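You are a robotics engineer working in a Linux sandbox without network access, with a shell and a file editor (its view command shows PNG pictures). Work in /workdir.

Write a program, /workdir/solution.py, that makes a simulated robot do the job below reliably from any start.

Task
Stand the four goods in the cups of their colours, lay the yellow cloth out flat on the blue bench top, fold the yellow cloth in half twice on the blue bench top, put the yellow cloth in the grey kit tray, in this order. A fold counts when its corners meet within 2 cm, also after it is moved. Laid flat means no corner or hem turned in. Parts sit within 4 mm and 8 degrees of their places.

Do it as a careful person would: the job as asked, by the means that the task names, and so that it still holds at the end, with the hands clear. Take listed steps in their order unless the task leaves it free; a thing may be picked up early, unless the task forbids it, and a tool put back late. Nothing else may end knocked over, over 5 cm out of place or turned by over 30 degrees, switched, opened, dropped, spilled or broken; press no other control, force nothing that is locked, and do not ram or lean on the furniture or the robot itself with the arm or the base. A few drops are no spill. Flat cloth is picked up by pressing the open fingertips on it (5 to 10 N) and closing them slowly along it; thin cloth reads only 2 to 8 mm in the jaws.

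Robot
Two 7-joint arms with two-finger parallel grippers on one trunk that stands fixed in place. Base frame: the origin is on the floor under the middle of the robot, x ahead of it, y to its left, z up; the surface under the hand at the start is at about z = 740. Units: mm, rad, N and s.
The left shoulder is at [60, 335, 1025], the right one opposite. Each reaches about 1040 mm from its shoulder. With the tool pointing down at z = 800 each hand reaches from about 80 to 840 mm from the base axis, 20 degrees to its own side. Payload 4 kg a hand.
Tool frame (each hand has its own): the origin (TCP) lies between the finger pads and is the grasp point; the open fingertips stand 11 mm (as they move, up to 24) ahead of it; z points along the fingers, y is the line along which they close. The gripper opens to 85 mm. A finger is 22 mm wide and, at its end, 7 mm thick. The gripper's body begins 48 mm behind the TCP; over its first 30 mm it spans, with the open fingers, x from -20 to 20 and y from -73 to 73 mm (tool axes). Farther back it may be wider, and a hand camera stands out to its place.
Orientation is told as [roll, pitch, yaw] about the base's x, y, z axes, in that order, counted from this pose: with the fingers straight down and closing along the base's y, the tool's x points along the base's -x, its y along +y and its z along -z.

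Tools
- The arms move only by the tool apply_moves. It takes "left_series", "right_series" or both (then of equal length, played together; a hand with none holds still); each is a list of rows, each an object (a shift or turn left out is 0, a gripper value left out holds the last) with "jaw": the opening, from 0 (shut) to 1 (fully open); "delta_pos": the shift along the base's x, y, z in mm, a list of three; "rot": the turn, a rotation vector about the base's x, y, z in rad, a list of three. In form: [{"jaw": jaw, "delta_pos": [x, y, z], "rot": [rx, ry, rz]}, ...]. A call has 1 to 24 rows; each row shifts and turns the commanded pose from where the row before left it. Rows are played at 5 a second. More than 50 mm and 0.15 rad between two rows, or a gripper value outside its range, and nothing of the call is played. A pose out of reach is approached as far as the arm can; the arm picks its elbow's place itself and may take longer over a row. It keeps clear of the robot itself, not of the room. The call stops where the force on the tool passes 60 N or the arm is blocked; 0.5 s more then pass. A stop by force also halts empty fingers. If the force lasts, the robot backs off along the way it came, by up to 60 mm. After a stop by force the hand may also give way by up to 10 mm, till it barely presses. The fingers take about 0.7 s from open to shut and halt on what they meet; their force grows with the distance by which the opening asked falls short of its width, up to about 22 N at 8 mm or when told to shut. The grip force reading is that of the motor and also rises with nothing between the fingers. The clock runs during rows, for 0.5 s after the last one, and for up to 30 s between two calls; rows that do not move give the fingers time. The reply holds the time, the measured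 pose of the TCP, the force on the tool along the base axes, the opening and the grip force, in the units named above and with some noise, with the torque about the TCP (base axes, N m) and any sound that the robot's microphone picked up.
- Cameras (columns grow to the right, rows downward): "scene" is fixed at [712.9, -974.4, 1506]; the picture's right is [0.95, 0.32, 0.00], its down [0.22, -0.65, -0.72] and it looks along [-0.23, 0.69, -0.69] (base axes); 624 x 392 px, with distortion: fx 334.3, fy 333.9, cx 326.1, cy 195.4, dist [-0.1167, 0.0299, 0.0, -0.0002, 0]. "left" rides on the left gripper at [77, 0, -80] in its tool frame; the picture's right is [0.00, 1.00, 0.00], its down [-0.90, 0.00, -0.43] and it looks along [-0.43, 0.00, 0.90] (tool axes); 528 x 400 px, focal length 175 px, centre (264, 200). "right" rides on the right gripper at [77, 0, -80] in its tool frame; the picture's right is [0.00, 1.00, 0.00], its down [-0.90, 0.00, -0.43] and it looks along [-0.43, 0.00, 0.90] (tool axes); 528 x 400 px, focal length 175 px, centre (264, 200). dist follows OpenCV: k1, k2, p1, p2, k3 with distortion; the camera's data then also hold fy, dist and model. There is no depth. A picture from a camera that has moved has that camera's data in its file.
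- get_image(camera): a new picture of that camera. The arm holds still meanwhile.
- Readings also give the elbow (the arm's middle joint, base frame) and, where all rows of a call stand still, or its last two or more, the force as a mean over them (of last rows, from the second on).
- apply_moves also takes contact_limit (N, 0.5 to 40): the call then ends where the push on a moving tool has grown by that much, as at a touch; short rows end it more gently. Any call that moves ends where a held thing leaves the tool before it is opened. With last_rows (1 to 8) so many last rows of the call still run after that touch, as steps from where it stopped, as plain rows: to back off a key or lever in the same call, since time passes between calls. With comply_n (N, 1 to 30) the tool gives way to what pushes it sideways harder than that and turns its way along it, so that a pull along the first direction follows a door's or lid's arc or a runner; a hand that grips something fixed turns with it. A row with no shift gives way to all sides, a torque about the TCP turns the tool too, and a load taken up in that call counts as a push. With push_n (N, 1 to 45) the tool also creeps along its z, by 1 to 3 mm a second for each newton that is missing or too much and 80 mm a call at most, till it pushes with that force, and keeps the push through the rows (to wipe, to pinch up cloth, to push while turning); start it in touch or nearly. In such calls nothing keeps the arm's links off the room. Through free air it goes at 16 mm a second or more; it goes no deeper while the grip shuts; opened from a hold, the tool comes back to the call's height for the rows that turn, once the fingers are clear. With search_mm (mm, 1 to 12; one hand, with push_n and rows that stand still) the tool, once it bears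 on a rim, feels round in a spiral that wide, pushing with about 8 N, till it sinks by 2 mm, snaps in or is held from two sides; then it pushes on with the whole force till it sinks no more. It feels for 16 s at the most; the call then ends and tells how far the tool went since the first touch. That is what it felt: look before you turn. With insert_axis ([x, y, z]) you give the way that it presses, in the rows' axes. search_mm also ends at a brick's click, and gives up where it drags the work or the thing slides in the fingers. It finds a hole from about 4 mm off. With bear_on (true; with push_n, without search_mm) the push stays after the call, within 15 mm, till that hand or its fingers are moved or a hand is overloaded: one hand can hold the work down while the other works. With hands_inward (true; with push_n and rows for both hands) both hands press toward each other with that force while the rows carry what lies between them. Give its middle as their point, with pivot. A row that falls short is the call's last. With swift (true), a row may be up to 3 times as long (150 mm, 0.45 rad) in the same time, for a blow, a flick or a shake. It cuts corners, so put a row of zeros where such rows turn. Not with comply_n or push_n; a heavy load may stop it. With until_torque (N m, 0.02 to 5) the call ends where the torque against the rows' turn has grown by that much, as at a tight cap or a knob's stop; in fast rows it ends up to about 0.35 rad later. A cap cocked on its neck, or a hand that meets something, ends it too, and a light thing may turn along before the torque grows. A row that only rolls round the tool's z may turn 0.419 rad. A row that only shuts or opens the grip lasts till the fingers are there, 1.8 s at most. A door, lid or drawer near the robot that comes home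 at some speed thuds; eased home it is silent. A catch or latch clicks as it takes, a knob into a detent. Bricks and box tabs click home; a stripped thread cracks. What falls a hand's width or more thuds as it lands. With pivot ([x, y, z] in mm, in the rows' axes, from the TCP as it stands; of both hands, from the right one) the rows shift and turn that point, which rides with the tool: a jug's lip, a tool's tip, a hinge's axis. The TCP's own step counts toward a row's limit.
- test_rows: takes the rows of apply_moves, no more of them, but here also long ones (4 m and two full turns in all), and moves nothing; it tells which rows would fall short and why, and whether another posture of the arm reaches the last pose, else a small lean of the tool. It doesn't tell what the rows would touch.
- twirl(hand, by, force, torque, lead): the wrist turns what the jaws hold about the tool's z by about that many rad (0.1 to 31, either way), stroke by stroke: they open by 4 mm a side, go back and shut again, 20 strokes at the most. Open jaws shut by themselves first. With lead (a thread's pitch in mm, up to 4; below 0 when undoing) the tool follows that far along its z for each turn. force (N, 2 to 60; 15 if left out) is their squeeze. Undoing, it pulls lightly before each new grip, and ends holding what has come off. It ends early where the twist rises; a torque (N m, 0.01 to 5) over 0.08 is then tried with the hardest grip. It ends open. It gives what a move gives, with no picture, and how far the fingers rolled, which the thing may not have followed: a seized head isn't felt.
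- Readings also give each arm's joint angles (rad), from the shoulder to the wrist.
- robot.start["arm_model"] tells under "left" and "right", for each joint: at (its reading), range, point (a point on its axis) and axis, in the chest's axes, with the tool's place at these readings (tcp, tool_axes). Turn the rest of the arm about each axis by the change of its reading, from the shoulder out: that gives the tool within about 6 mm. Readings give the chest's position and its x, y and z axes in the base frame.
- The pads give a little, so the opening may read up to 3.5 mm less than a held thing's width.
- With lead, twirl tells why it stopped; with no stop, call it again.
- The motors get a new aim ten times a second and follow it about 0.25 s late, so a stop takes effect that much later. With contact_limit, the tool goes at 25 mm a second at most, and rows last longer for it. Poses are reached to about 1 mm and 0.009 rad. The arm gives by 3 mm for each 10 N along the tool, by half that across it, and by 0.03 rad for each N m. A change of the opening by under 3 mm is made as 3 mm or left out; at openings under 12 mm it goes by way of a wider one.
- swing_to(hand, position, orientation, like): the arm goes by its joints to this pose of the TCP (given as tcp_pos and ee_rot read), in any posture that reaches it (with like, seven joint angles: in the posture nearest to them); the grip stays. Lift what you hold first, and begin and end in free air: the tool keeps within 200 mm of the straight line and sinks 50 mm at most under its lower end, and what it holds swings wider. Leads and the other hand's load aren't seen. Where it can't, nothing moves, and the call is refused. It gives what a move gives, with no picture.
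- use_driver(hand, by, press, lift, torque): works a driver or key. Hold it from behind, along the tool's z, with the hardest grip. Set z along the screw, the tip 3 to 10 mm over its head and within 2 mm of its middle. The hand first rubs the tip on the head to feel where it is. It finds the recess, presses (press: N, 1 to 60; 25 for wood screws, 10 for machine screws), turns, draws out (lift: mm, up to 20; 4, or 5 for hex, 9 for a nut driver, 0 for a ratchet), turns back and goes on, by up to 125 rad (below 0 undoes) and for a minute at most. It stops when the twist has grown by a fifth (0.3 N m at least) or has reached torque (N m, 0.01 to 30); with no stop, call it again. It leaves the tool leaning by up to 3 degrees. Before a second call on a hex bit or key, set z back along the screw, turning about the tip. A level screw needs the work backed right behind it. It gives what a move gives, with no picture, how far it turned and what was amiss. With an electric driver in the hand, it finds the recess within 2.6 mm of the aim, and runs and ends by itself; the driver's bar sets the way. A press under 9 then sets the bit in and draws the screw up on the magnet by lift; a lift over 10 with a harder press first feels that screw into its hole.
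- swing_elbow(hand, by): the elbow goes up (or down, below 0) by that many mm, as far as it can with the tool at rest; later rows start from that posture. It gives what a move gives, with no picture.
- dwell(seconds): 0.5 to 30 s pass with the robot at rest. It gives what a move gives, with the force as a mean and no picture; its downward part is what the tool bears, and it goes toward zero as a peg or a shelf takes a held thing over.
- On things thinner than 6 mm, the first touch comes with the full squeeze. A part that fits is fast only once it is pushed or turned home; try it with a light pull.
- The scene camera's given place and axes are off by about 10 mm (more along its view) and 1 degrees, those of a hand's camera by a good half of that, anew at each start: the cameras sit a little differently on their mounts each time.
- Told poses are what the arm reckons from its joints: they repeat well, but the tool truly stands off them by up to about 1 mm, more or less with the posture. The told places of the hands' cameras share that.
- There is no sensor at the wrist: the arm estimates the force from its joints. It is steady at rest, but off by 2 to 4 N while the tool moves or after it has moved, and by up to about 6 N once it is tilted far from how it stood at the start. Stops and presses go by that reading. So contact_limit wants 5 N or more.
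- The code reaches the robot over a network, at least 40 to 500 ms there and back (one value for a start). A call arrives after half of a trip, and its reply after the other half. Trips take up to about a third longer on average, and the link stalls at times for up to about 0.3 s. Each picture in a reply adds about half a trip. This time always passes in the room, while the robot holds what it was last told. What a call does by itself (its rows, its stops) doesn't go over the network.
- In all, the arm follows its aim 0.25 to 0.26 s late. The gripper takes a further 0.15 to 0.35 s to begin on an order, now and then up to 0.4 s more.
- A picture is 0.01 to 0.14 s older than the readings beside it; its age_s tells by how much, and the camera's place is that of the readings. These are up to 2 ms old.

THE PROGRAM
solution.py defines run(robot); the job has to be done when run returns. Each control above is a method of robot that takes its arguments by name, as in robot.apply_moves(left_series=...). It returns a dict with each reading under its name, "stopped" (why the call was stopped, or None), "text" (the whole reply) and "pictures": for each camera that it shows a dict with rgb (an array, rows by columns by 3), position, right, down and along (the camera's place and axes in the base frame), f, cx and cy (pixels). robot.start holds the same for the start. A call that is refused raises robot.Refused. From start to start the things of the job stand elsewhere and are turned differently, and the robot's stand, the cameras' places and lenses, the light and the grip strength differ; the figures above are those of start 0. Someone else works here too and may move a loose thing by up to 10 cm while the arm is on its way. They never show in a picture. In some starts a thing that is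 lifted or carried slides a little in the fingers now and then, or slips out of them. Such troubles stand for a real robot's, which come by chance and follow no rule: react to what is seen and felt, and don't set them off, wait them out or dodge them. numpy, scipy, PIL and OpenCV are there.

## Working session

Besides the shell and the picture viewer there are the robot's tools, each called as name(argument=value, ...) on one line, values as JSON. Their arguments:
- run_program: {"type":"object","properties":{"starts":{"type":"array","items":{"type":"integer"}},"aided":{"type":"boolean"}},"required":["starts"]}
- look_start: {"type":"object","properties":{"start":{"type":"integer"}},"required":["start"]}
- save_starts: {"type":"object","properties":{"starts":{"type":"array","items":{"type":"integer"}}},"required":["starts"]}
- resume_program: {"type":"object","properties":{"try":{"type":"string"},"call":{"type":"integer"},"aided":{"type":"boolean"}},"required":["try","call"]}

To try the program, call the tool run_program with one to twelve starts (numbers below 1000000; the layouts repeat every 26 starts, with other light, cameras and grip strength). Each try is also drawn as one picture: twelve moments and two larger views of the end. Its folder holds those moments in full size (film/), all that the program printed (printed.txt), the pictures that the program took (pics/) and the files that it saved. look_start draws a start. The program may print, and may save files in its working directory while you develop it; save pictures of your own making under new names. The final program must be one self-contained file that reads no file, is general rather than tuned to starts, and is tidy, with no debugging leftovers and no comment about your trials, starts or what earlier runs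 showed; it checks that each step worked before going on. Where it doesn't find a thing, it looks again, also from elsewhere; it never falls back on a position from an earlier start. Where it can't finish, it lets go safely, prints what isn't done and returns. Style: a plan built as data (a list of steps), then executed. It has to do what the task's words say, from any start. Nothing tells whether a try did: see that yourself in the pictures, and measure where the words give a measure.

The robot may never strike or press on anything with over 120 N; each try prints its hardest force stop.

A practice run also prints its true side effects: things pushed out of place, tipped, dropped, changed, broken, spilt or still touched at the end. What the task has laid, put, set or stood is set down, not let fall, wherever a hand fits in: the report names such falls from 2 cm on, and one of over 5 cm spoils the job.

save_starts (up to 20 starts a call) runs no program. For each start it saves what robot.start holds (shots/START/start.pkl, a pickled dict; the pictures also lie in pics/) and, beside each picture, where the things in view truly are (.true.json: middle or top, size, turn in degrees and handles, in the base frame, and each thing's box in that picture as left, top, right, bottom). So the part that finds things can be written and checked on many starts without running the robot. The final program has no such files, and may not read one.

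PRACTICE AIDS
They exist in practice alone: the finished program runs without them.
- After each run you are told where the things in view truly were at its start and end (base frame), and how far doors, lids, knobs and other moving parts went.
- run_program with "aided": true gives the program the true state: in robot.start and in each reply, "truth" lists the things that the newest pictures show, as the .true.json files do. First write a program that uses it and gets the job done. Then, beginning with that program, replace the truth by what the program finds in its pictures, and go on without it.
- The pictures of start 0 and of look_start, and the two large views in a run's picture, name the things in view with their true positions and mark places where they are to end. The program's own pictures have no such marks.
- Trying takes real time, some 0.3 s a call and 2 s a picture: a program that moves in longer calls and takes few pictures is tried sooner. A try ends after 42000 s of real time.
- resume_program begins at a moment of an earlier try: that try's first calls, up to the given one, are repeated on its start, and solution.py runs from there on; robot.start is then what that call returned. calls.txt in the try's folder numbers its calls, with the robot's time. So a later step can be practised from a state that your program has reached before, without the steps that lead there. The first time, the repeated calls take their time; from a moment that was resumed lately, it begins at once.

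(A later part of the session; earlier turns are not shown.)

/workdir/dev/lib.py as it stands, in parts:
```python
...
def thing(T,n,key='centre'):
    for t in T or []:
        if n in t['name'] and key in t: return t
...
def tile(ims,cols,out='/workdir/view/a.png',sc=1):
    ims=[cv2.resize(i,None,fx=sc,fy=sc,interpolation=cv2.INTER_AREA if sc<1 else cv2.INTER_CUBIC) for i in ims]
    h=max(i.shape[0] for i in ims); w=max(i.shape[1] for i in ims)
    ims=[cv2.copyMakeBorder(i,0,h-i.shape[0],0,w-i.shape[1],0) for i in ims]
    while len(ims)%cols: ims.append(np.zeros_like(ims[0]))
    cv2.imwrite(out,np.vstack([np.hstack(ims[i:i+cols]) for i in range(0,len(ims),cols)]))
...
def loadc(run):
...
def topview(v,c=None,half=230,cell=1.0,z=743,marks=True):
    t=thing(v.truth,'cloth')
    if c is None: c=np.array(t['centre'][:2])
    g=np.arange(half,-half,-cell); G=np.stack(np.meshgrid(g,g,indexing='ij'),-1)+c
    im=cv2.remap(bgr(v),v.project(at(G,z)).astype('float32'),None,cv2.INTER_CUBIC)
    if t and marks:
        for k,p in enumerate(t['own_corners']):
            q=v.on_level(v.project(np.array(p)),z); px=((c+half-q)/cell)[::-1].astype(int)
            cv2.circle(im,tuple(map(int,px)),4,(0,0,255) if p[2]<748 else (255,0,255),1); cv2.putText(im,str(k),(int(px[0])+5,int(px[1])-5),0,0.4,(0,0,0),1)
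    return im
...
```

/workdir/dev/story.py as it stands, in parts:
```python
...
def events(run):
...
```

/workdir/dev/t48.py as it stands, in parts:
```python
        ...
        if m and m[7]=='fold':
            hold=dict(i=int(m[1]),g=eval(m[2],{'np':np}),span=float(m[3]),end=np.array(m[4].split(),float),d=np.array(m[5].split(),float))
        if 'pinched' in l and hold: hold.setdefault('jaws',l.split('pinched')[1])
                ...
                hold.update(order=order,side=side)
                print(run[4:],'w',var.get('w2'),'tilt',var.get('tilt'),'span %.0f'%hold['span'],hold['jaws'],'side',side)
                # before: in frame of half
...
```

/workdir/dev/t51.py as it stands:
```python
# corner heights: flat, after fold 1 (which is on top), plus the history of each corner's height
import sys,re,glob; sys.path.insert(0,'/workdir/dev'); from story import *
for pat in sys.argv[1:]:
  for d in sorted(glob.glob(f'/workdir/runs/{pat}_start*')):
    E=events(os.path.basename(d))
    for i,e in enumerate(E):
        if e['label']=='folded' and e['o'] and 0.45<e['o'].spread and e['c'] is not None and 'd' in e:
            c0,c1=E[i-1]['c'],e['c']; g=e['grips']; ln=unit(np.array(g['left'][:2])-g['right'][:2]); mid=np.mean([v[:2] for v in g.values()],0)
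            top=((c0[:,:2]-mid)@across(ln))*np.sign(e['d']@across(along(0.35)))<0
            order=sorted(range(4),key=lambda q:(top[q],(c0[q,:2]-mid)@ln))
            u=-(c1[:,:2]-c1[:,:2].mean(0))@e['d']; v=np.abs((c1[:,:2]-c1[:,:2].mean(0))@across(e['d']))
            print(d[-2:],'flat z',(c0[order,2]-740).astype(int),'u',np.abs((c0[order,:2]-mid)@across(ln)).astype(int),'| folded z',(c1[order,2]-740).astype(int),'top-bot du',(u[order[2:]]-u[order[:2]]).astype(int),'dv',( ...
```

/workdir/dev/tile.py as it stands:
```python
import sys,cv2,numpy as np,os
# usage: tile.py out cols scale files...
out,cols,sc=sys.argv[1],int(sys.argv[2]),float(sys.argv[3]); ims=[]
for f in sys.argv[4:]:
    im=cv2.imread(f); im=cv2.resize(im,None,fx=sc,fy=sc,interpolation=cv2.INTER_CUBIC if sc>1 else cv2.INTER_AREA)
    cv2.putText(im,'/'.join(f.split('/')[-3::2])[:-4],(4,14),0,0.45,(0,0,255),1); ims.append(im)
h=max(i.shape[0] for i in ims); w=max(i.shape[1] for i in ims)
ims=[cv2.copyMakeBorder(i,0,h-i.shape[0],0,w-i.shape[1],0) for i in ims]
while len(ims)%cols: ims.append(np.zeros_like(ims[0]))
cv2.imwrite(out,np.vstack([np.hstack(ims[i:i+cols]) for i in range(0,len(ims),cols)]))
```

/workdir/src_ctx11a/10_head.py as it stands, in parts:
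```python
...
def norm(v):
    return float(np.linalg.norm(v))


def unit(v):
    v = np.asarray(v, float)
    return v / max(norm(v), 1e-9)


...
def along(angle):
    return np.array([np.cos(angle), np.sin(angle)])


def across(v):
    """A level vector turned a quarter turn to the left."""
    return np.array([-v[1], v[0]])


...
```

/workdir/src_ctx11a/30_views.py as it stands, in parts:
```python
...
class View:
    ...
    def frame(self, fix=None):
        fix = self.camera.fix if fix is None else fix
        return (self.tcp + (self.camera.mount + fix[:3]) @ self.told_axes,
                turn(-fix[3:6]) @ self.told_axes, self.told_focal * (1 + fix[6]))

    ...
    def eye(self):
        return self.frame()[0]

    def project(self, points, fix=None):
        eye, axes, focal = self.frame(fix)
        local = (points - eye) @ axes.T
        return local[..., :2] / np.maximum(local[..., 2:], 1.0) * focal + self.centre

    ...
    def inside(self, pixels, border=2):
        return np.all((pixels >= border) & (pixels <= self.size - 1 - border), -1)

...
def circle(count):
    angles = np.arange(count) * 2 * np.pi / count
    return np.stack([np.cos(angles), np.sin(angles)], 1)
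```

```bash
cd /workdir && sed -i "s/print(run\[4:\],'w',var.get('w2'),'tilt',var.get('tilt'),/print(run[4:],'tilt',l0.split('tilt')[-1],var.get('way'),var.get('bite'),/; s/            hold=dict(i=int(m\[1\])/            l0=l; hold=dict(i=int(m[1])/" dev/t48.py && python3 dev/t48.py 052 | grep -v turned | cut -c1-110; python3 dev/t51.py 052 | cut -c1-150
```

```text
start90 tilt  0.50 tow 42.0 span 117  [4.0, 4.4] [745, 741] side 1.0
   pre    (155, 85, 8) (158, 70, 7) (154, 71, 6) (157, 78, 9)
   laid   (117, 90, 1) (117, 61,11) (124, 76,18) (126, 78,20) E 31
   stowed ( 16,  8, 5) (-11,-11,15) ( -4,  1,24) ( -1,  1,27) E 34 
start90 tilt  0.80 tow 32.0 span 116  [6.8, 3.6] [745, 742] side 1.0
   pre    (156, 77, 3) (158, 73, 3) (158, 79, 6) (157, 79,13)
   laid   (117, 80, 5) (122, 72, 2) (125, 89,14) (117, 90,20) E 26
start90 tilt  0.80 tow 32.0 span 115  [3.2, 7.2] [745, 742] side 1.0
   pre    (160, 78, 9) (149, 63, 9) (160, 76, 3) (152, 80, 8)
   laid   (112, 81, 8) (115, 66, 1) (125, 76,15) (116, 78,17) E 20
start91 tilt  0.80 hang 42.0 span 117  [4.0, 4.8] [744, 741] side 1.0
   pre    (157, 78,11) (158, 69,11) (158, 82, 4) (153, 83, 9)
   laid   (107, 78, 2) (109, 60, 1) (135, 65,18) (121, 64,19) E 35
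   stowed ( -4, 12, 5) ( -4,  4, 5) ( 10, -8,27) ( -2, -8,25) E 33 
start91 tilt  0.50 hang 32.0 span 115  [3.2, 6.8] [745, 742] side 1.0
   pre    (161, 82,14) (151, 78, 1) (151, 82, 4) (157, 80, 4)
   laid   (108, 93, 1) (105, 83,11) (111, 88,14) (125, 91,14) E 22
   stowed ( -8, 15, 6) ( -3, -3,14) ( -3, -8,17) ( 13, -4,15) E 30 
start92 tilt  0.80 tow 42.0 span 116  [5.3, 4.0] [745, 742] side 1.0
   pre    (156, 81,12) (156, 80, 1) (160, 76, 1) (159, 80, 2)
   laid   (117, 85, 1) (124, 80, 4) (124, 89, 1) (120, 92, 6) E 13
start92 tilt  0.80 tow 42.0 span 116  [4.3, 5.9] [745, 742] side 1.0
   pre    (153, 83,11) (160, 76, 1) (157, 76, 2) (159, 77, 3)
   laid   (108, 90, 1) (118, 88, 9) (120, 75,11) (117, 81,13) E 22
   stowed ( 11,  6, 6) ( -5,  8,13) ( -2, -8,13) ( -3, -7,15) E 21 
start92 tilt  0.50 tow 32.0 span 115  [4.3, 6.3] [745, 742] side 1.0
   pre    (158, 71, 8) (158, 79, 3) (155, 79, 1) (152, 83, 9)
   laid   (108, 68, 1) (118, 78, 1) (134, 67, 1) (122, 81,15) E 26
   stowed ( -1, -1, 5) (  6, -1, 6) ( 12,-14, 9) (-16, 15,12) E 40 
start93 tilt  0.50 hang 42.0 span 117  [3.4, 9.1] [745, 742] side 1.0
   pre    (162, 79, 5) (158, 76, 1) (158, 81, 1) (148, 83, 8)
   laid   (127, 78, 1) (137, 64, 1) (142, 69, 2) (122, 76, 7) E 22
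   stowed (  4,  5, 5) (  6,-12, 7) (  5,  1, 6) (-16,  7,13) E 30 
start93 tilt  0.80 hang 32.0 span 116  [4.6, 4.6] [745, 742] side 1.0
   pre    (156, 82, 2) (158, 81, 1) (156, 81, 1) (153, 83,13)
   laid   (110, 90, 2) (119, 91, 3) (118, 81, 4) (110, 91,15) E 17
start94 tilt  0.50 tow 32.0 span 116  [4.0, 3.6] [742, 745] side -1.0
   pre    (152, 80, 8) (159, 78, 7) (157, 79, 1) (158, 76, 9)
   laid   (112, 85, 1) (133, 72, 1) (125, 82, 1) (122, 81,12) E 25
start95 tilt  0.80 tow 32.0 span 113  [4.1, 4.1] [744, 742] side 1.0
   pre    (160, 79, 1) (154, 50, 1) (151, 76, 4) (157, 76, 5)
   laid   (109, 86, 5) (115, 69, 6) (112, 81,11) (115, 87, 9) E 18
start96 tilt  0.50 hang 42.0 span 115  [10.8, 5.2] [742, 744] side -1.0
   pre    (158, 77, 8) (157, 79, 2) (156, 76, 1) (155, 78, 2)
   laid   (111, 86, 1) (116, 83, 1) (122, 82, 1) (116, 78, 7) E 12
   stowed (  4,  4, 5) (  1,  5, 6) (  2, -1, 7) ( -8, -9,13) E 20 
start97 tilt  0.50 hang 42.0 span 115  [4.0, 4.8] [745, 742] side 1.0
   pre    (157, 80, 4) (160, 79, 2) (156, 82, 1) (154, 84, 6)
   laid   (118, 76, 1) (128, 76, 1) (127, 75, 3) (124, 77,10) E 11
   stowed ( -2, -0, 5) (  4, -1, 6) (  6, -6, 7) ( -9,  7,11) E 20 
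start97 tilt  0.80 hang 32.0 span 106  [4.0, 4.0] [746, 742] side 1.0
   pre    (162, 73, 3) (157, 64, 1) (161, 75, 1) (154, 76, 3)
   laid   (116, 78, 1) (119, 67, 5) (116, 75, 6) (114, 71, 8) E 12
   stowed (  4,  3, 5) (  1, -5, 9) (  4,  1,10) ( -9,  0,12) E 15 
start98 tilt  0.80 tow 32.0 span 115  [4.8, 4.5] [745, 742] side 1.0
   pre    (159, 72, 3) (156, 76, 2) (157, 74, 1) (158, 79, 1)
   laid   (120, 73, 3) ( 96, 81,11) (122, 69, 9) (108, 84,11) E 29
start99 tilt  0.80 hang 42.0 span 117  [10.4, 3.9] [745, 742] side 1.0
   pre    (154, 80,11) (160, 76, 1) (156, 78, 5) (156, 82, 8)
   laid   (112, 78, 1) (117, 74,10) (118, 69,11) (116, 75,13) E 15
   stowed ( -3,  7, 5) (  5,  2,17) (  5, -8,17) ( -6, -1,19) E 22 
90 flat z [2 1 1 2] u [157 159 157 153] | folded z [7 6 8 9] top-bot du [14  6] dv [-2  3] [2.0, 2.3] | lettt
90 flat z [3 4 1 5] u [158 160 154 150] | folded z [ 3  6  3 13] top-bot du [3 0] dv [-1  0] [2.0, 2.0] | lettg
90 flat z [1 1 1 3] u [155 158 156 153] | folded z [9 3 9 8] top-bot du [15  4] dv [10 -8] [2.0, 2.9] | lettt
91 flat z [1 1 1 6] u [155 156 156 152] | folded z [11  4 11  9] top-bot du [8 1] dv [-1 -4] [2.9, 2.1] | gtetg
91 flat z [7 1 7 1] u [155 155 156 154] | folded z [ 1  4 14  4] top-bot du [3 2] dv [ 9 -6] [2.5, 2.9] | ttttg
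92 flat z [ 7 10  3  2] u [158 149 157 154] | folded z [ 1  1 12  2] top-bot du [0 3] dv [ 0 -1] [2.3, 2.6] | ettgb
92 flat z [7 1 7 2] u [157 158 154 156] | folded z [ 1  2 11  3] top-bot du [6 1] dv [-7  2] [2.6, 3.6] | letgb
92 flat z [ 1 11  6 10] u [154 152 145 155] | folded z [3 1 8 9] top-bot du [-7  4] dv [ 0 -2] [2.6, 3.6] | ttlet
93 flat z [1 1 3 5] u [158 155 157 154] | folded z [1 1 5 8] top-bot du [3 2] dv [  4 -10] [2.7, 2.3] | lettt
93 flat z [1 6 1 5] u [158 155 156 157] | folded z [ 1  1  2 13] top-bot du [1 2] dv [-2 -2] [2.3, 2.7] | ettet
93 flat z [1 2 5 3] u [155 157 153 152] | folded z [11  2 20 10] top-bot du [  9 -20] dv [ 4 -1] [2.7, 2.3] | letet
94 flat z [1 7 6 7] u [157 159 154 154] | folded z [7 1 8 9] top-bot du [ 2 -2] dv [-7  1] [2.9, 2.9] | leetg
95 flat z [6 4 3 1] u [158 158 152 151] | folded z [1 5 1 4] top-bot du [28  0] dv [ 6 -6] [2.9, 1.7] | leett
96 flat z [1 5 3 1] u [149 159 153 154] | folded z [2 1 8 2] top-bot du [-1  1] dv [ 0 -1] [4.4, 2.3] | bgftt
96 flat z [1 2 9 1] u [150 161 154 153] | folded z [1 1 8 3] top-bot du [  1 -17] dv [1 1] [4.0, 2.3] | tetgb
97 flat z [-4  7  3  1] u [156 156 155 157] | folded z [2 1 4 6] top-bot du [1 2] dv [-3 -1] [3.2, 2.9] | tletg
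97 flat z [1 1 4 1] u [155 159 156 155] | folded z [1 1 3 3] top-bot du [8 0] dv [ 5 -6] [3.2, 3.2] | leetg
98 flat z [1 1 1 1] u [159 151 151 154] | folded z [3 1 2 1] top-bot du [4 4] dv [-2  0] [2.8, 3.1] | bgtet
99 flat z [12  3  4  3] u [159 158 155 154] | folded z [ 1  5 11  8] top-bot du [4 3] dv [-5  0] [2.9, 2.9] | letgb
```

```bash
cd /workdir
ls runs/052_start96/film | head -20; python3 dev/tile.py view/a.png 2 1.0 shots/18/pics/*scene.png shots/16/pics/*scene.png 2>&1 | tail -1; ls shots/18
```

```text
00_0s.png
01_50s.png
02_101s.png
03_158s.png
04_261s.png
05_408s.png
06_625s.png
07_821s.png
08_1022s.png
09_1195s.png
10_1477s.png
11_1810s.png
pics
start.pkl
```

View /workdir/runs/052_start96/film.png

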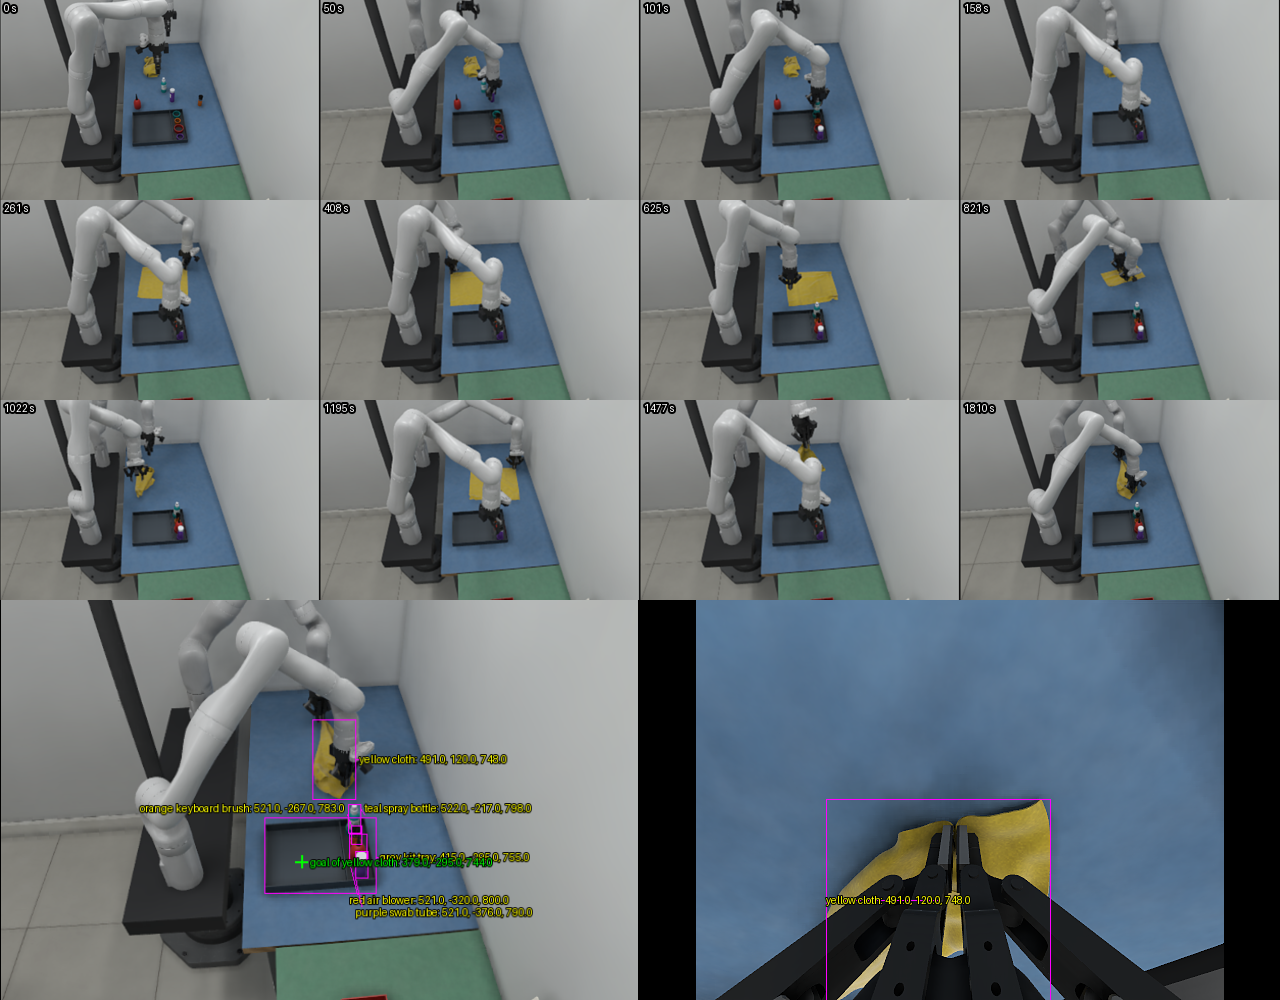

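```bash
cd /workdir && cat > dev/t57.py <<'E'
import sys; sys.path.insert(0,'/workdir/dev'); from lib import *
L,cams,V,b,t=loadc('052_start96')
c=[v for v in V if v.hand=='left' and v.eye[0]<420 and v.eye[2]>950]
c.sort(key=lambda v:v.eye[0]); print(b,[(v.i,v.eye.round()) for v in c[:6]])
sel=[c[0],c[len(c)//3],c[-1]]+[v for v in V if v.hand=='right' and v.eye[0]<420][:1]
ims=[]
for v in sel:
    im=bgr(v); im=np.clip(255*(im/255.)**0.6,0,255).astype('uint8')
    for x,col in ((150,(0,0,255)),(180,(0,255,0)),(b.near,(255,255,0))):
        for y in range(-400,420,20):
            p=v.project(np.array([x,y,740.]))
            if v.inside(p): cv2.circle(im,tuple(map(int,p)),1,col,-1)
    ims.append(im)
tile(ims,2,sc=1.1)
E
python3 dev/t57.py
```

```text
Bench(near=np.float64(215.40171570956102), far=np.float64(793.2145452102084), right=np.float64(-555.3117136605317), left=np.float64(544.2290204879309)) [(236, array([263., -93., 983.])), (149, array([287., -61., 984.])), (809, array([289., -17., 983.])), (646, array([ 307., -146.,  983.])), (401, array([ 344., -111.,  983.])), (368, array([ 365., -125.,  983.]))]
```

View /workdir/view/a.png

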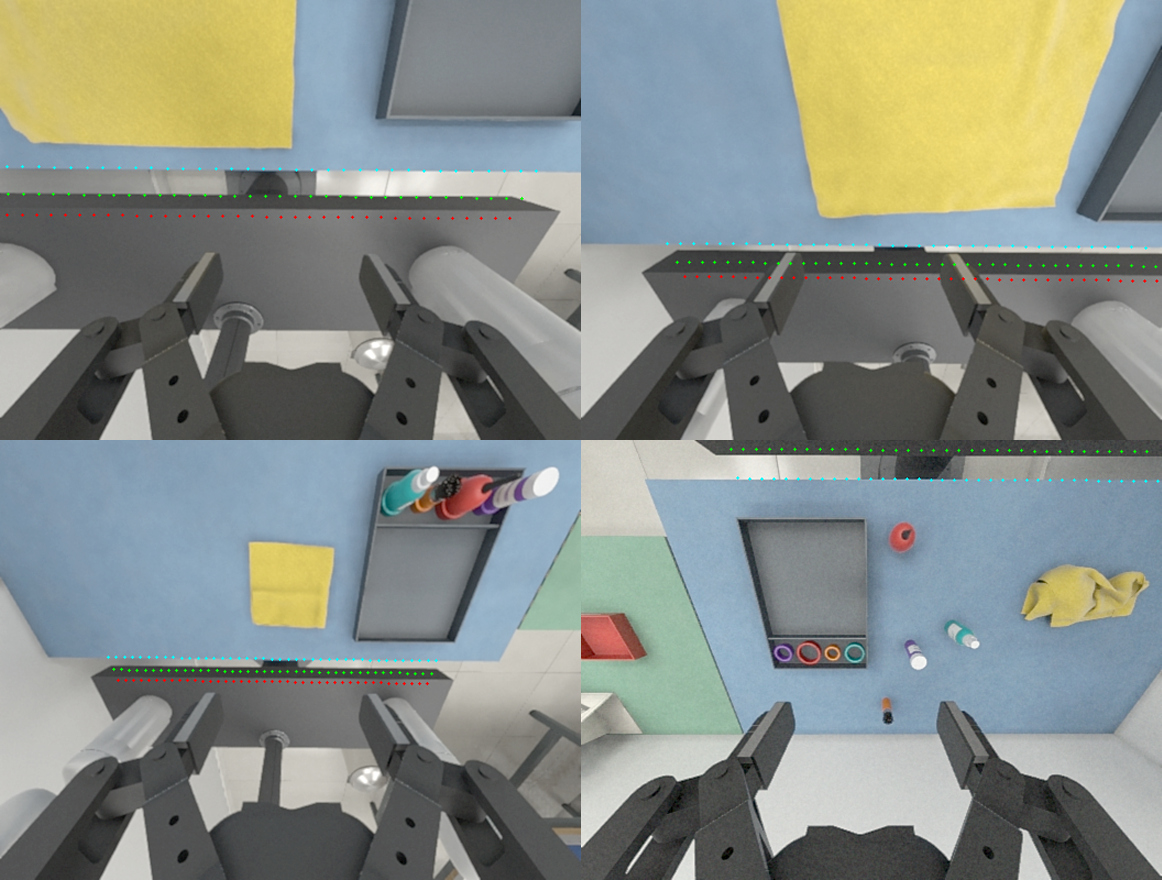

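```bash
cd /workdir && cat > dev/t58.py <<'E'
# close looks at blunt corners: true corner index, offset from the meeting point, height
import sys,re; sys.path.insert(0,'/workdir/dev'); from story import *
ims=[]
for run in sys.argv[2:]:
    E=events(run); L,cams,V,b,t=loadc(run); s=run[4:]
    for e in E:
        k={'turn':'U','tip':'T','length':'L','edge':'E','tow':'w'}.get(e['kind'],e['kind'][:1]); s+=' '+k
        if k in 'EU' and 'grips' in e and prev['c'] is not None and k=='E': s+=''.join(str(np.linalg.norm(prev['c'][:,:2]-g[:2],axis=1).argmin()) for g in e['grips'].values())
        for call,kk,gap in e.get('close',[]):
            if gap<5 or e['c'] is None: continue
            v=[v for v in V if v.i==call][0]; corner=e['o'].frame[int(kk)]; c=np.array(thing(v.truth,'cloth','own_corners')['own_corners']); j=np.linalg.norm(c[:,:2]-corner,axis=1).argmin()
            out=unit(corner-e['o'].middle); s+='[%d g%.0f d%.0f z%.0f]'%(j,gap,(corner-c[j,:2])@out,c[j,2]-740)
            im=topview(v,corner-12*out,36,0.4); cv2.putText(im,f'{k} {gap:.0f}',(2,14),0,0.5,(0,0,255),1); ims.append(im)
        prev=e
    print(s)
tile(ims[:int(sys.argv[1])],7)
E
python3 dev/t58.py 28 052_start95 052_start98 052_start88 052_start91 052_start89 052_start96 | cut -c1-900
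```

```text
start95 s T T L E12 E01 w[3 g10 d19 z1] g[3 g11 d20 z1] b[3 g11 d19 z1] g[3 g11 d19 z1] U E01 w[3 g11 d19 z8] g[3 g10 d19 z9] b[3 g8 d7 z12] g[3 g7 d7 z13] U E01 w[3 g10 d19 z1] g[3 g10 d18 z1] b[3 g10 d18 z1] g[3 g10 d18 z1] U E01 w[3 g10 d17 z8] g[3 g10 d17 z8] b[3 g7 d6 z11] g[3 g6 d5 z11] U E01 w[3 g10 d19 z1] g[3 g11 d18 z1] b[3 g11 d18 z1] g[3 g9 d16 z-7] U E01 w[3 g9 d9 z15] g[3 g8 d8 z14] b[3 g8 d8 z14] g[3 g9 d8 z14] U E01 w[3 g11 d20 z1] g[3 g11 d19 z1] b[3 g11 d19 z1] g[3 g11 d15 z-7] U T T L E13 T T L E30 L e E30 w w f f - t
start98 s T L E32 w w E12 w g b g U E12 w[3 g11 d20 z9] g[3 g11 d21 z10] b[3 g10 d11 z15] g[3 g5 d7 z13] g U E12 w g b g U E12 w[3 g11 d21 z10] g[3 g11 d20 z10] b[3 g9 d10 z16] g[3 g9 d9 z16] U E12 w[3 g10 d20 z1] g[3 g11 d21 z1] b g[3 g11 d21 z1] U E12 w[3 g10 d18 z9] g[3 g11 d18 z9] b[3 g7 d8 z13] g[3 g7 d8 z13] U E12 w f f - t T T T l T
start88 s T T T t l T l T l T L e T l T L E01 E12 w w w[3 g12 d11 z1] g[3 g12 d19 z1] b[3 g12 d17 z1] g[3 g12 d20 z1][2 g12 d-8 z1] g g[0 g13 d19 z1] b U E01 w w[1 g10 d21 z1] g[1 g9 d20 z1] b[1 g9 d19 z1] g[1 g9 d20 z1] g b[3 g12 d13 z18] g[3 g12 d21 z10] U E32 w g[3 g10 d21 z1] b[3 g10 d20 z1] g[3 g10 d19 z1][1 g10 d18 z9] g[1 g10 d17 z9] b[1 g9 d7 z13] g[1 g8 d6 z11] U E01 w[1 g11 d22 z1] g[1 g10 d18 z1] b[1 g10 d19 z1] g[1 g10 d18 z1][3 g10 d18 z9] g[3 g11 d16 z9] b[3 g8 d7 z13] g[3 g7 d6 z13] U E32 w[1 g10 d17 z9] g[1 g11 d16 z9] b[1 g7 d6 z13] g
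start91 s T L e e T L E20 T L E32 E12 w[1 g9 d20 z1] g[1 g9 d20 z1] b[1 g10 d20 z1] g[1 g10 d16 z-6] g b g U E03 w g b[3 g10 d19 z1] g[3 g10 d19 z1][1 g9 d13 z10] g[1 g9 d15 z9] b U E12 w[3 g10 d16 z9] g[3 g10 d18 z9] b[3 g6 d9 z11] g[3 g6 d9 z11] U E12 w[3 g8 d12 z1] g f f s - T T L E30 w w w w[1 g6 d6 z10] g f f s -
start89 s T L E01 l T L E10 L E10 T L E32 L e T L E32 L E21 T L E32 L E32 t T L e E21 L E21 E30 w w w[1 g5 d7 z13] g[3 g11 d18 z1] g[3 g9 d18 z1] b[3 g9 d19 z1] g[3 g9 d19 z1] U E21 w[3 g10 d19 z8] g[3 g10 d20 z8] b[3 g9 d12 z14] g[3 g10 d16 z11][2 g5 d5 z8] g E30 w g[3 g9 d15 z8] b[3 g7 d5 z11] g[3 g7 d6 z11] U
start96 s T L E30 w g b[3 g7 d6 z15] g[3 g6 d4 z14] U E21 w[3 g12 d22 z1] g[3 g12 d22 z1] b[3 g12 d21 z1] g[3 g12 d22 z1] U E21 w[3 g10 d14 z14] g[3 g8 d8 z13] b[3 g6 d6 z13] g[3 g6 d6 z12] U E21 w[3 g6 d7 z1] g[3 g5 d6 z1] b[3 g5 d6 z1] g f w w f f s - T T L E32 L E01 E21 w[3 g11 d19 z14] g[3 g11 d19 z15] b[3 g8 d9 z17] g[3 g8 d9 z17] U E21 w[3 g6 d6 z1] g[3 g5 d6 z1] b f f t T L E32 L E01 w w f T
```

View /workdir/view/a.png

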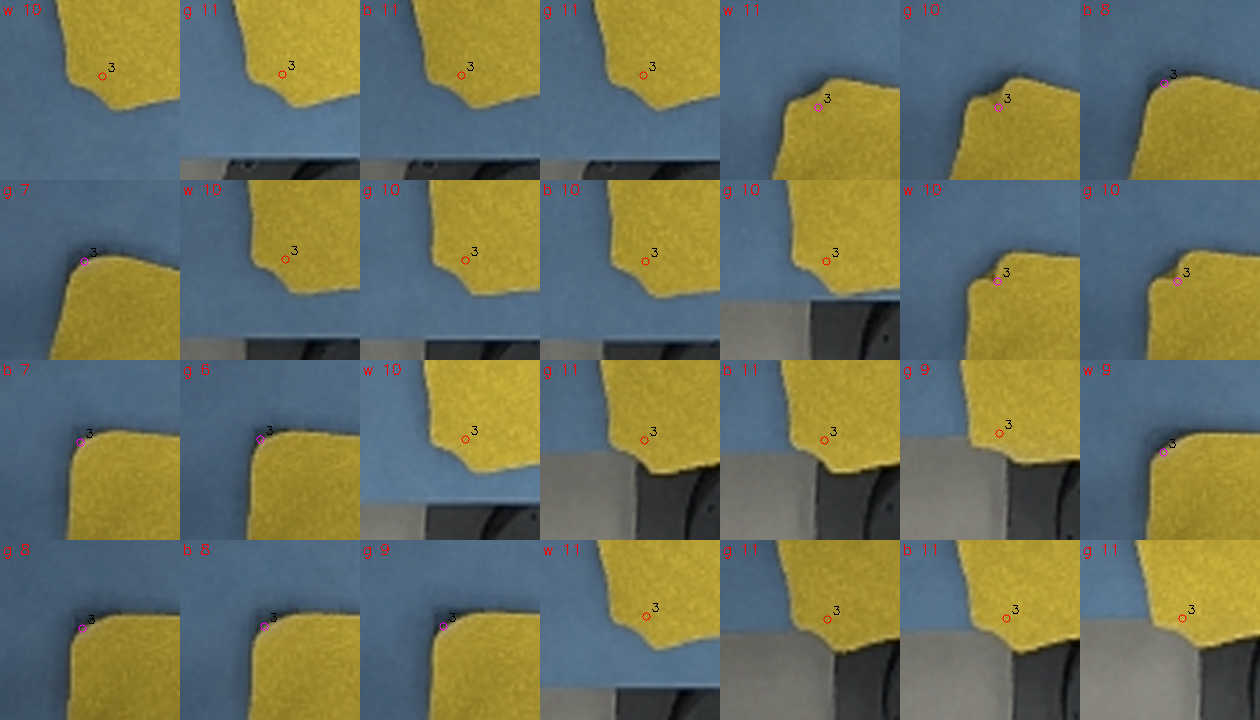

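```bash
cd /workdir && cat > dev/t59.py <<'E'
import sys,re; sys.path.insert(0,'/workdir/dev'); from story import *
ims=[]
for run in sys.argv[1:]:
    E=events(run)
    for i,e in enumerate(E[:7]):
        k={'turn':'U','tip':'T','length':'L','edge':'E','tow':'w'}.get(e['kind'],e['kind'][:1])
        c=e['c'][3,:2]; im=topview(e['v'],c,54,0.6); cv2.putText(im,f'{run[-2:]} {k} z{e["c"][3,2]-740:.0f}',(2,14),0,0.5,(0,0,255),1)
        n=E[i+1]
        for h,g in n.get('grips',{}).items():
            a=along(g[2]); m=across(a)
            for s in (-1,1):
                q=np.array([np.array(g[:2])+a*u+m*s*(g[3]/2+w) for u,w in ((-11,0),(11,0),(11,7),(-11,7))])
                cv2.polylines(im,[np.round((c+54-q)[:,::-1]/0.6).astype(np.int32)],True,(255,0,0),1)
        ims.append(im)
tile(ims,7)
E
python3 dev/t59.py 052_start95 052_start98 052_start96 052_start97 052_start94
```

```text
(no output)
```

View /workdir/view/a.png

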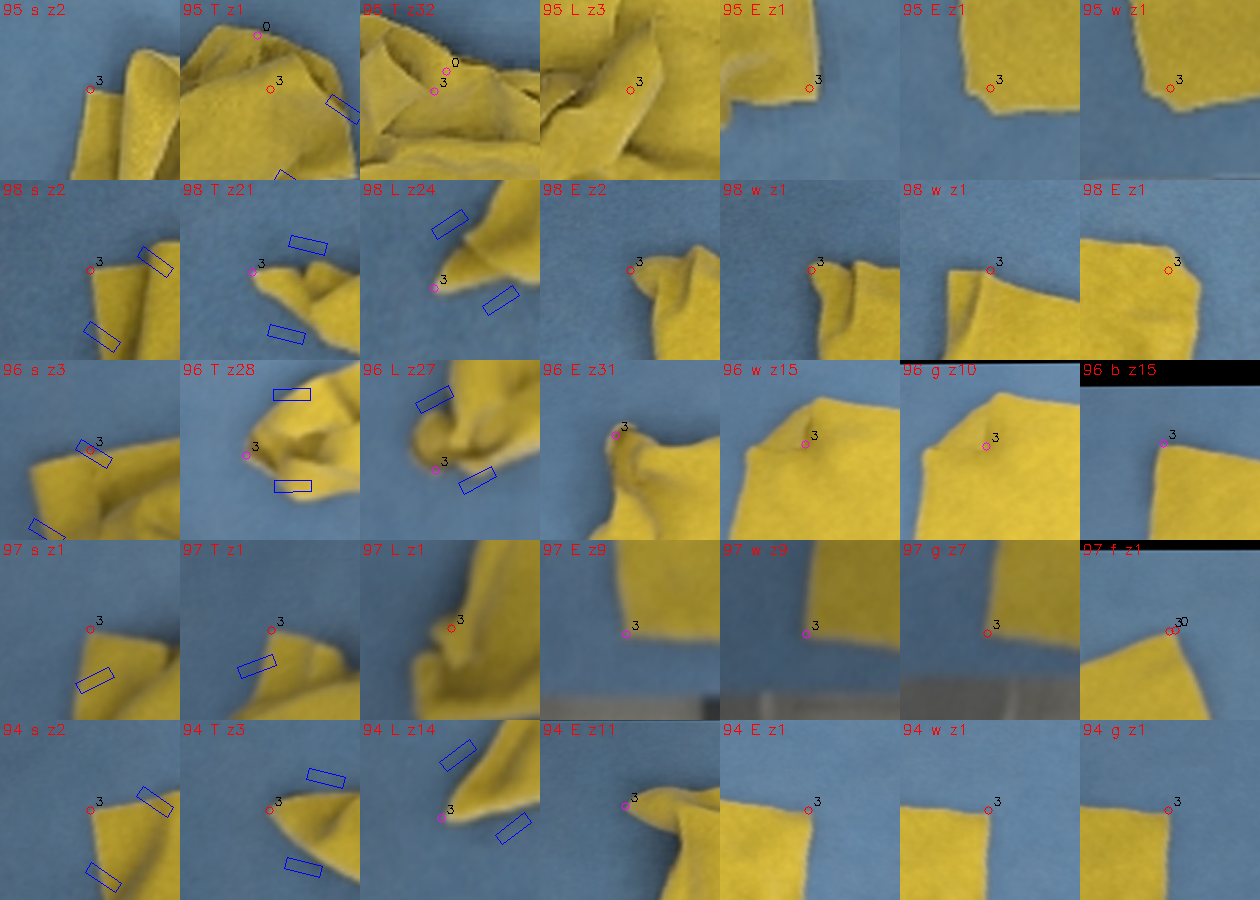

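```bash
cd /workdir && cat dev/t49.py | head -30; python3 dev/t49.py 052 | cut -c1-120 | head -60
```

```text
# per stow: corners (u from the tip, v, z) per call
import sys,re,glob; sys.path.insert(0,'/workdir/dev'); from lib import *
def C(e):
    t=thing(e[1].get('truth'),'cloth','own_corners')
    return np.array(t['own_corners']) if t else None
def err(c): return max(norm(a-b) for a,b in itertools.combinations(c,2))
for d in sorted(glob.glob(f'/workdir/runs/{sys.argv[1]}_start*')):
    run=os.path.basename(d); L=pickle.load(open(d+'/log.pkl','rb')); txt=open(d+'/dbg.txt').read()
    j=pickle.load(open(d+'/job.pkl','rb')); t=Tray(*j['tray']); en=along(t.yaw-np.pi/2)
    for m in re.finditer(r'## hold (\d+) .* stow slack',txt):
        i=int(m[1]); m2=re.search(r'## stowed call (\d+)',txt[m.end():])
        if not m2: continue
        k=int(m2[1]); last=None; print(run[4:])
        c=C(L[k]); order=np.argsort(c[:,2])
        if len(sys.argv)>2 and run[9:] not in sys.argv[2:]: continue
        for n in range(i,k):
            c=C(L[n])
            if c is None or 'right_tcp_pos' not in L[n][1] or last is not None and np.abs(c-last).max()<2: continue
            last=c; s=L[n][1]; mid=c[:,:2].mean(0)
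            print('  ',n,'w%4.1f z%3.0f'%(s['right_gripper_width'],s['right_tcp_pos'][2]-740),'L%4.0f'%((np.array(s['right_tcp_pos'][:2])-mid)@en),' '.join('(%3.0f,%3.0f,%2.0f)'%(-(c[q,:2]-mid)@en,(c[q,:2]-mid)@across(en),c[q,2]-740) for q in order),'E %.0f'%err(c))
start90
   325 w85.2 z210 L 575 ( -5, 14, 1) ( -3,-15,11) (  3, -0,20) (  5,  1,22) E 31
   331 w 3.6 z 26 L 106 ( -7, 14, 1) ( -3,-14,12) (  5,  0,17) (  6,  0,20) E 30
   332 w 3.6 z 31 L 112 ( 16,  8, 5) (-10,-11,15) ( -4,  2,24) ( -1,  1,27) E 34
   333 w30.0 z 96 L 130 ( 16,  8, 5) (-11,-11,15) ( -4,  1,24) ( -1,  1,27) E 34
start91
   559 w85.1 z210 L 424 ( -1,  1, 1) (-11,  9, 1) ( -1, -5,20) ( 13, -4,20) E 34
   563 w 8.0 z 26 L 111 ( -6, -0, 1) ( -9, 10, 2) (  0, -6,20) ( 14, -4,21) E 33
   564 w 6.5 z140 L  65 (-12,  2,10) (-12, 12, 7) (  7, -8,17) ( 17, -6, 7) E 35
   565 w 6.5 z 83 L  93 ( -0,  4, 6) ( -0, 13, 5) ( -3, -7,30) (  3, -9,37) E 38
   567 w 6.5 z 60 L 112 ( -2,  4, 5) ( -2, 13, 5) ( -2, -8,29) (  5, -9,36) E 39
   569 w 6.5 z 46 L 120 ( -4,  4, 5) ( -4, 13, 5) ( -2, -8,25) ( 10, -8,27) E 34
   571 w 6.8 z 31 L 128 ( -4,  4, 5) ( -4, 13, 5) ( -2, -7,25) ( 10, -9,27) E 34
   572 w29.6 z 50 L 143 ( -4,  4, 5) ( -4, 12, 5) ( -2, -8,25) ( 10, -8,27) E 33
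start91
   726 w84.7 z210 L 422 ( -4,  5, 1) ( -7, -6,11) ( 13,  3,12) ( -1, -1,14) E 22
   730 w 3.2 z 26 L 118 ( -5,  6, 1) ( -7, -6,11) ( 13,  2, 9) ( -0, -1,12) E 22
   731 w 3.2 z148 L  73 (-13, 17, 8) ( -3, -3, 9) ( 14, -4, 1) (  3, -9,15) E 35
   732 w 3.2 z 38 L 136 ( -8, 16, 6) ( -3, -3,14) ( 13, -4,15) ( -3, -8,17) E 31
   734 w 3.2 z 32 L 135 ( -8, 16, 6) ( -3, -3,14) ( 14, -4,15) ( -2, -8,17) E 31
   739 w30.4 z 96 L 155 ( -8, 15, 6) ( -3, -3,14) ( 13, -4,15) ( -3, -8,17) E 30
start92
   460 w85.1 z210 L 479 ( -8,  7, 1) (  2,  5, 9) (  5, -9,11) (  1, -2,12) E 22
   464 w 5.0 z 27 L 113 ( -7,  7, 1) (  3,  5, 9) (  4, -8,11) (  1, -3,12) E 21
   465 w 4.3 z 31 L 111 ( 11,  5, 6) ( -5,  9,13) ( -2, -7,14) ( -3, -6,15) E 20
   466 w29.7 z 94 L 131 ( 11,  6, 6) ( -5,  8,13) ( -2, -8,13) ( -3, -7,15) E 21
start92
   630 w85.1 z210 L 478 ( -9, -5, 1) ( -3,  4, 1) ( 14, -6, 1) ( -2,  6,15) E 25
   634 w 8.2 z 27 L 118 (-10, -5, 1) ( -3,  4, 1) ( 15, -6, 1) ( -2,  7,13) E 25
   635 w 3.3 z 31 L 137 ( -1, -1, 5) (  6, -1, 6) ( 12,-14, 9) (-16, 15,11) E 40
   636 w30.0 z 95 L 156 ( -1, -1, 5) (  6, -1, 6) ( 12,-14, 9) (-16, 15,12) E 40
start93
   307 w85.1 z210 L 478 ( -6,  6, 1) ( 11, -2, 2) (  6, -7, 1) (-11,  3, 8) E 23
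   313 w 6.5 z 27 L 108 ( -7,  6, 1) ( 11, -2, 1) (  6, -7, 1) (-10,  3, 7) E 22
   314 w 3.4 z139 L  77 (  4,  4, 1) (  3,  1, 4) (  1,-13, 3) ( -8,  8,23) E 30
   315 w 3.4 z 31 L 124 (  4,  5, 5) (  5,  1, 6) (  6,-12, 7) (-16,  7,13) E 29
   316 w30.4 z 96 L 143 (  4,  5, 5) (  5,  1, 6) (  6,-12, 7) (-16,  7,13) E 30
start96
   459 w85.2 z210 L 483 ( -4, -4, 1) (  0, -2, 1) (  6,  1, 1) ( -2,  4, 8) E 11
   464 w 5.2 z 27 L 122 ( -3, -5, 1) (  0, -2, 1) (  6,  0, 1) ( -4,  6, 9) E 14
   465 w 3.6 z139 L  72 (  2, -4, 1) ( -1, -6, 4) (  2, -1, 3) ( -2, 10,15) E 20
   466 w 3.6 z 31 L 129 (  5, -4, 5) (  1, -5, 6) (  2,  1, 7) ( -8,  9,13) E 21
   467 w29.6 z 96 L 148 (  4, -4, 5) (  1, -5, 6) (  2,  1, 7) ( -8,  9,13) E 20
start97
   213 w85.1 z210 L 429 ( -7, -0, 1) (  4,  1, 1) (  3, -0, 3) ( -1, -0, 9) E 10
   217 w 3.6 z 27 L 109 ( -7,  0, 1) (  4, -0, 1) (  3, -0, 3) (  1, -0, 8) E 11
   218 w 3.6 z 81 L  99 ( -6, -1, 1) (  4,  0, 1) (  4, -1, 3) ( -1,  1, 8) E 10
   220 w 3.6 z 31 L 124 ( -3, -0, 5) (  3, -0, 6) (  6, -5, 7) ( -7,  6,11) E 18
   221 w29.6 z 96 L 144 ( -2, -0, 5) (  4, -1, 6) (  6, -6, 7) ( -9,  7,11) E 20
start97
   352 w85.1 z210 L 427 ( -1,  5, 1) (  3, -6, 5) (  0,  2, 6) ( -2, -2, 8) E 12
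   356 w 6.8 z 29 L 125 ( -0,  5, 1) (  3, -6, 5) ( -0,  2, 6) ( -2, -2, 8) E 12
   357 w 3.6 z144 L  70 ( -3,  6, 1) ( -2, -4, 5) (  6,  1, 8) ( -0, -2,18) E 19
   358 w 3.6 z110 L 105 ( -3,  5, 9) ( -1, -4,15) (  7,  1,28) ( -3, -1,34) E 26
   359 w 3.6 z110 L 104 ( -4,  4, 9) ( -1, -5,15) (  7,  1,27) ( -3, -1,34) E 26
   360 w 3.6 z 34 L 129 (  3,  3, 5) (  1, -6, 9) (  4,  1,10) ( -9,  1,12) E 14
   361 w30.0 z 92 L 146 (  4,  3, 5) (  1, -5, 9) (  4,  1,10) ( -9,  0,12) E 15
start99
   236 w85.3 z210 L 477 ( -5,  3, 1) (  2,  1, 9) (  3, -4,10) ( -0,  0,13) E 14
   240 w 8.1 z 27 L 116 ( -5,  4, 1) (  2,  1, 8) (  3, -5,10) (  1,  1,13) E 15
```

```bash
cd /workdir && cat dev/mkstate.py; cut -c1-300 exp/state.py; cat exp/r6.py exp/r4.py | cut -c1-220; cat dev/rs.sh; grep -n "## folded" runs/027_start72/dbg.txt | cut -c1-200
```

```text
# usage: mkstate.py RUN... -> exp/state.py (job state for resume_program; chosen by matching the wrist camera's lens)
import sys; sys.path.insert(0,'/workdir/dev'); from lib import *
S=[]
for run in sys.argv[1:]:
    L,cams,V,b,t=loadc(run)
    v=[v for v in V if v.hand=='right'][-1] if any(v.hand=='right' for v in V) else None
    tr=[thing(v.truth,'kit tray') for v in V if thing(v.truth,'kit tray')]
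    if tr: t=Tray(tr[-1]['centre'][0],tr[-1]['centre'][1],np.radians(tr[-1]['yaw']+90))
    S.append(dict(run=run,cams={h:{k:np.asarray(x).tolist() for k,x in vars(c).items()} for h,c in cams.items()},bench=list(map(float,b)),tray=list(map(float,t))))
open('/workdir/exp/state.py','w').write(f'_STATES = {S!r}\n'+'''
def _resume(self, robot):
    self.robot, self.arms, self.views = robot, Arms(robot), []
    if 'left_tcp_pos' not in robot.start: self.arms.call('dwell', seconds=0.5)
    def gap(s):
        return sum(norm(Camera(pics[h], self.arms.pos(h)).mount - s['cams'][h]['mount']) for h in pics)
    pics = {h: robot.get_image(camera=h)['pictures'][h] for h in HANDS} if len(_STATES) > 1 else {}
    s = min(_STATES, key=gap); note('state of', s['run'], [round(gap(s), 2) for s in _STATES])
    self.cameras = {}
    for h in HANDS:
        self.cameras[h] = Camera.__new__(Camera); vars(self.cameras[h]).update({k: np.array(x, np.float32 if k == 'gain' else float) for k, x in s['cams'][h].items()})
    self.bench, self.tray = Bench(*s['bench']), Tray(*s['tray'])
    self.goods, self.seated, self.lost, self.heap = {}, set(GOODS), set(), np.zeros((0, 3))
    set_tray(self, self.tray)
    for k, x in globals().get('_EXTRA', {}).items(): setattr(self, k, x)
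Job.__init__ = _resume
''')
_STATES = [{'run': '027_start72', 'cams': {'left': {'mount': [-1.1231299999999944, -35.65522999999992, -104.54955000000011], 'fix': [3.241330930069707, 4.637897969095412, 5.730388388747496, 0.002007366579147971, -0.0042667916167606285, 0.00599380382553805, -0.0004895131332093265], 'gain': [1.0232558

def _resume(self, robot):
    self.robot, self.arms, self.views = robot, Arms(robot), []
    if 'left_tcp_pos' not in robot.start: self.arms.call('dwell', seconds=0.5)
    def gap(s):
        return sum(norm(Camera(pics[h], self.arms.pos(h)).mount - s['cams'][h]['mount']) for h in pics)
    pics = {h: robot.get_image(camera=h)['pictures'][h] for h in HANDS} if len(_STATES) > 1 else {}
    s = min(_STATES, key=gap); note('state of', s['run'], [round(gap(s), 2) for s in _STATES])
    self.cameras = {}
    for h in HANDS:
        self.cameras[h] = Camera.__new__(Camera); vars(self.cameras[h]).update({k: np.array(x, np.float32 if k == 'gain' else float) for k, x in s['cams'][h].items()})
    self.bench, self.tray = Bench(*s['bench']), Tray(*s['tray'])
    self.goods, self.seated, self.lost, self.heap = {}, set(GOODS), set(), np.zeros((0, 3))
    set_tray(self, self.tray)
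    for k, x in globals().get('_EXTRA', {}).items(): setattr(self, k, x)
Job.__init__ = _resume
_EXTRA = dict(cloth_place=np.array([520.0, 40.0]), missed_folds=0, crease=None, load=None)
def trial(job):
    job.cloth_place = job.tray.point(CLOTH_BAY, 0) - 250 * along(job.tray.yaw - np.pi / 2); look_at_cloth(job)
    stow_moves(job, V)
PLAN[:] = [Step('trial', trial, free_hands, 0, 1)]
_EXTRA = dict(cloth_place=np.array([520.0, 40.0]), missed_folds=0, crease=np.array([-0.34, 0.94]), load=None)
def first_tip(job):
    look_at_cloth(job); lift = next_lift(job, [], 0, None); debug_hold(lift.hold, lift.lay, lift.kind)
    if pinch(job, lift.hold): hang_and_lay(job, lift.hold, lift.lay, lift.length, 12.0)
    free_hands(job); look_at_cloth(job)
PLAN[:] = [Step('look', look_at_cloth, free_hands, 0, 1)] + [s._replace(tries=1) for s in PLAN[4:6]] + [Step('tip', first_tip, free_hands, 0, 1)]
#!/bin/bash
cd /workdir; d=$(ls -d runs/* | tail -1); echo $d; grep -h "## res\|Could not\|Error\|error" $d/dbg.txt | cut -c8-
251:## folded call 160 [[394, -88, 741], [689, 19, 741], [693, 16, 744], [397, -89, 748]] [314, 6, 314, 8, 317, 311] open 0.51 top 753.00
270:## folded call 173 [[630, -78, 741], [621, -95, 746], [604, -112, 745], [611, -95, 744]] [20, 24, 18, 26, 43, 10] open 0.26 top 764.00
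437:## folded call 282 [[695, 14, 741], [397, -92, 741], [395, -101, 744], [691, 10, 752]] [316, 10, 316, 12, 321, 311] open 0.51 top 753.00
458:## folded call 297 [[633, -96, 745], [630, -89, 744], [626, -98, 741], [619, -105, 753]] [8, 10, 16, 18, 8, 21] open 0.27 top 764.00
```

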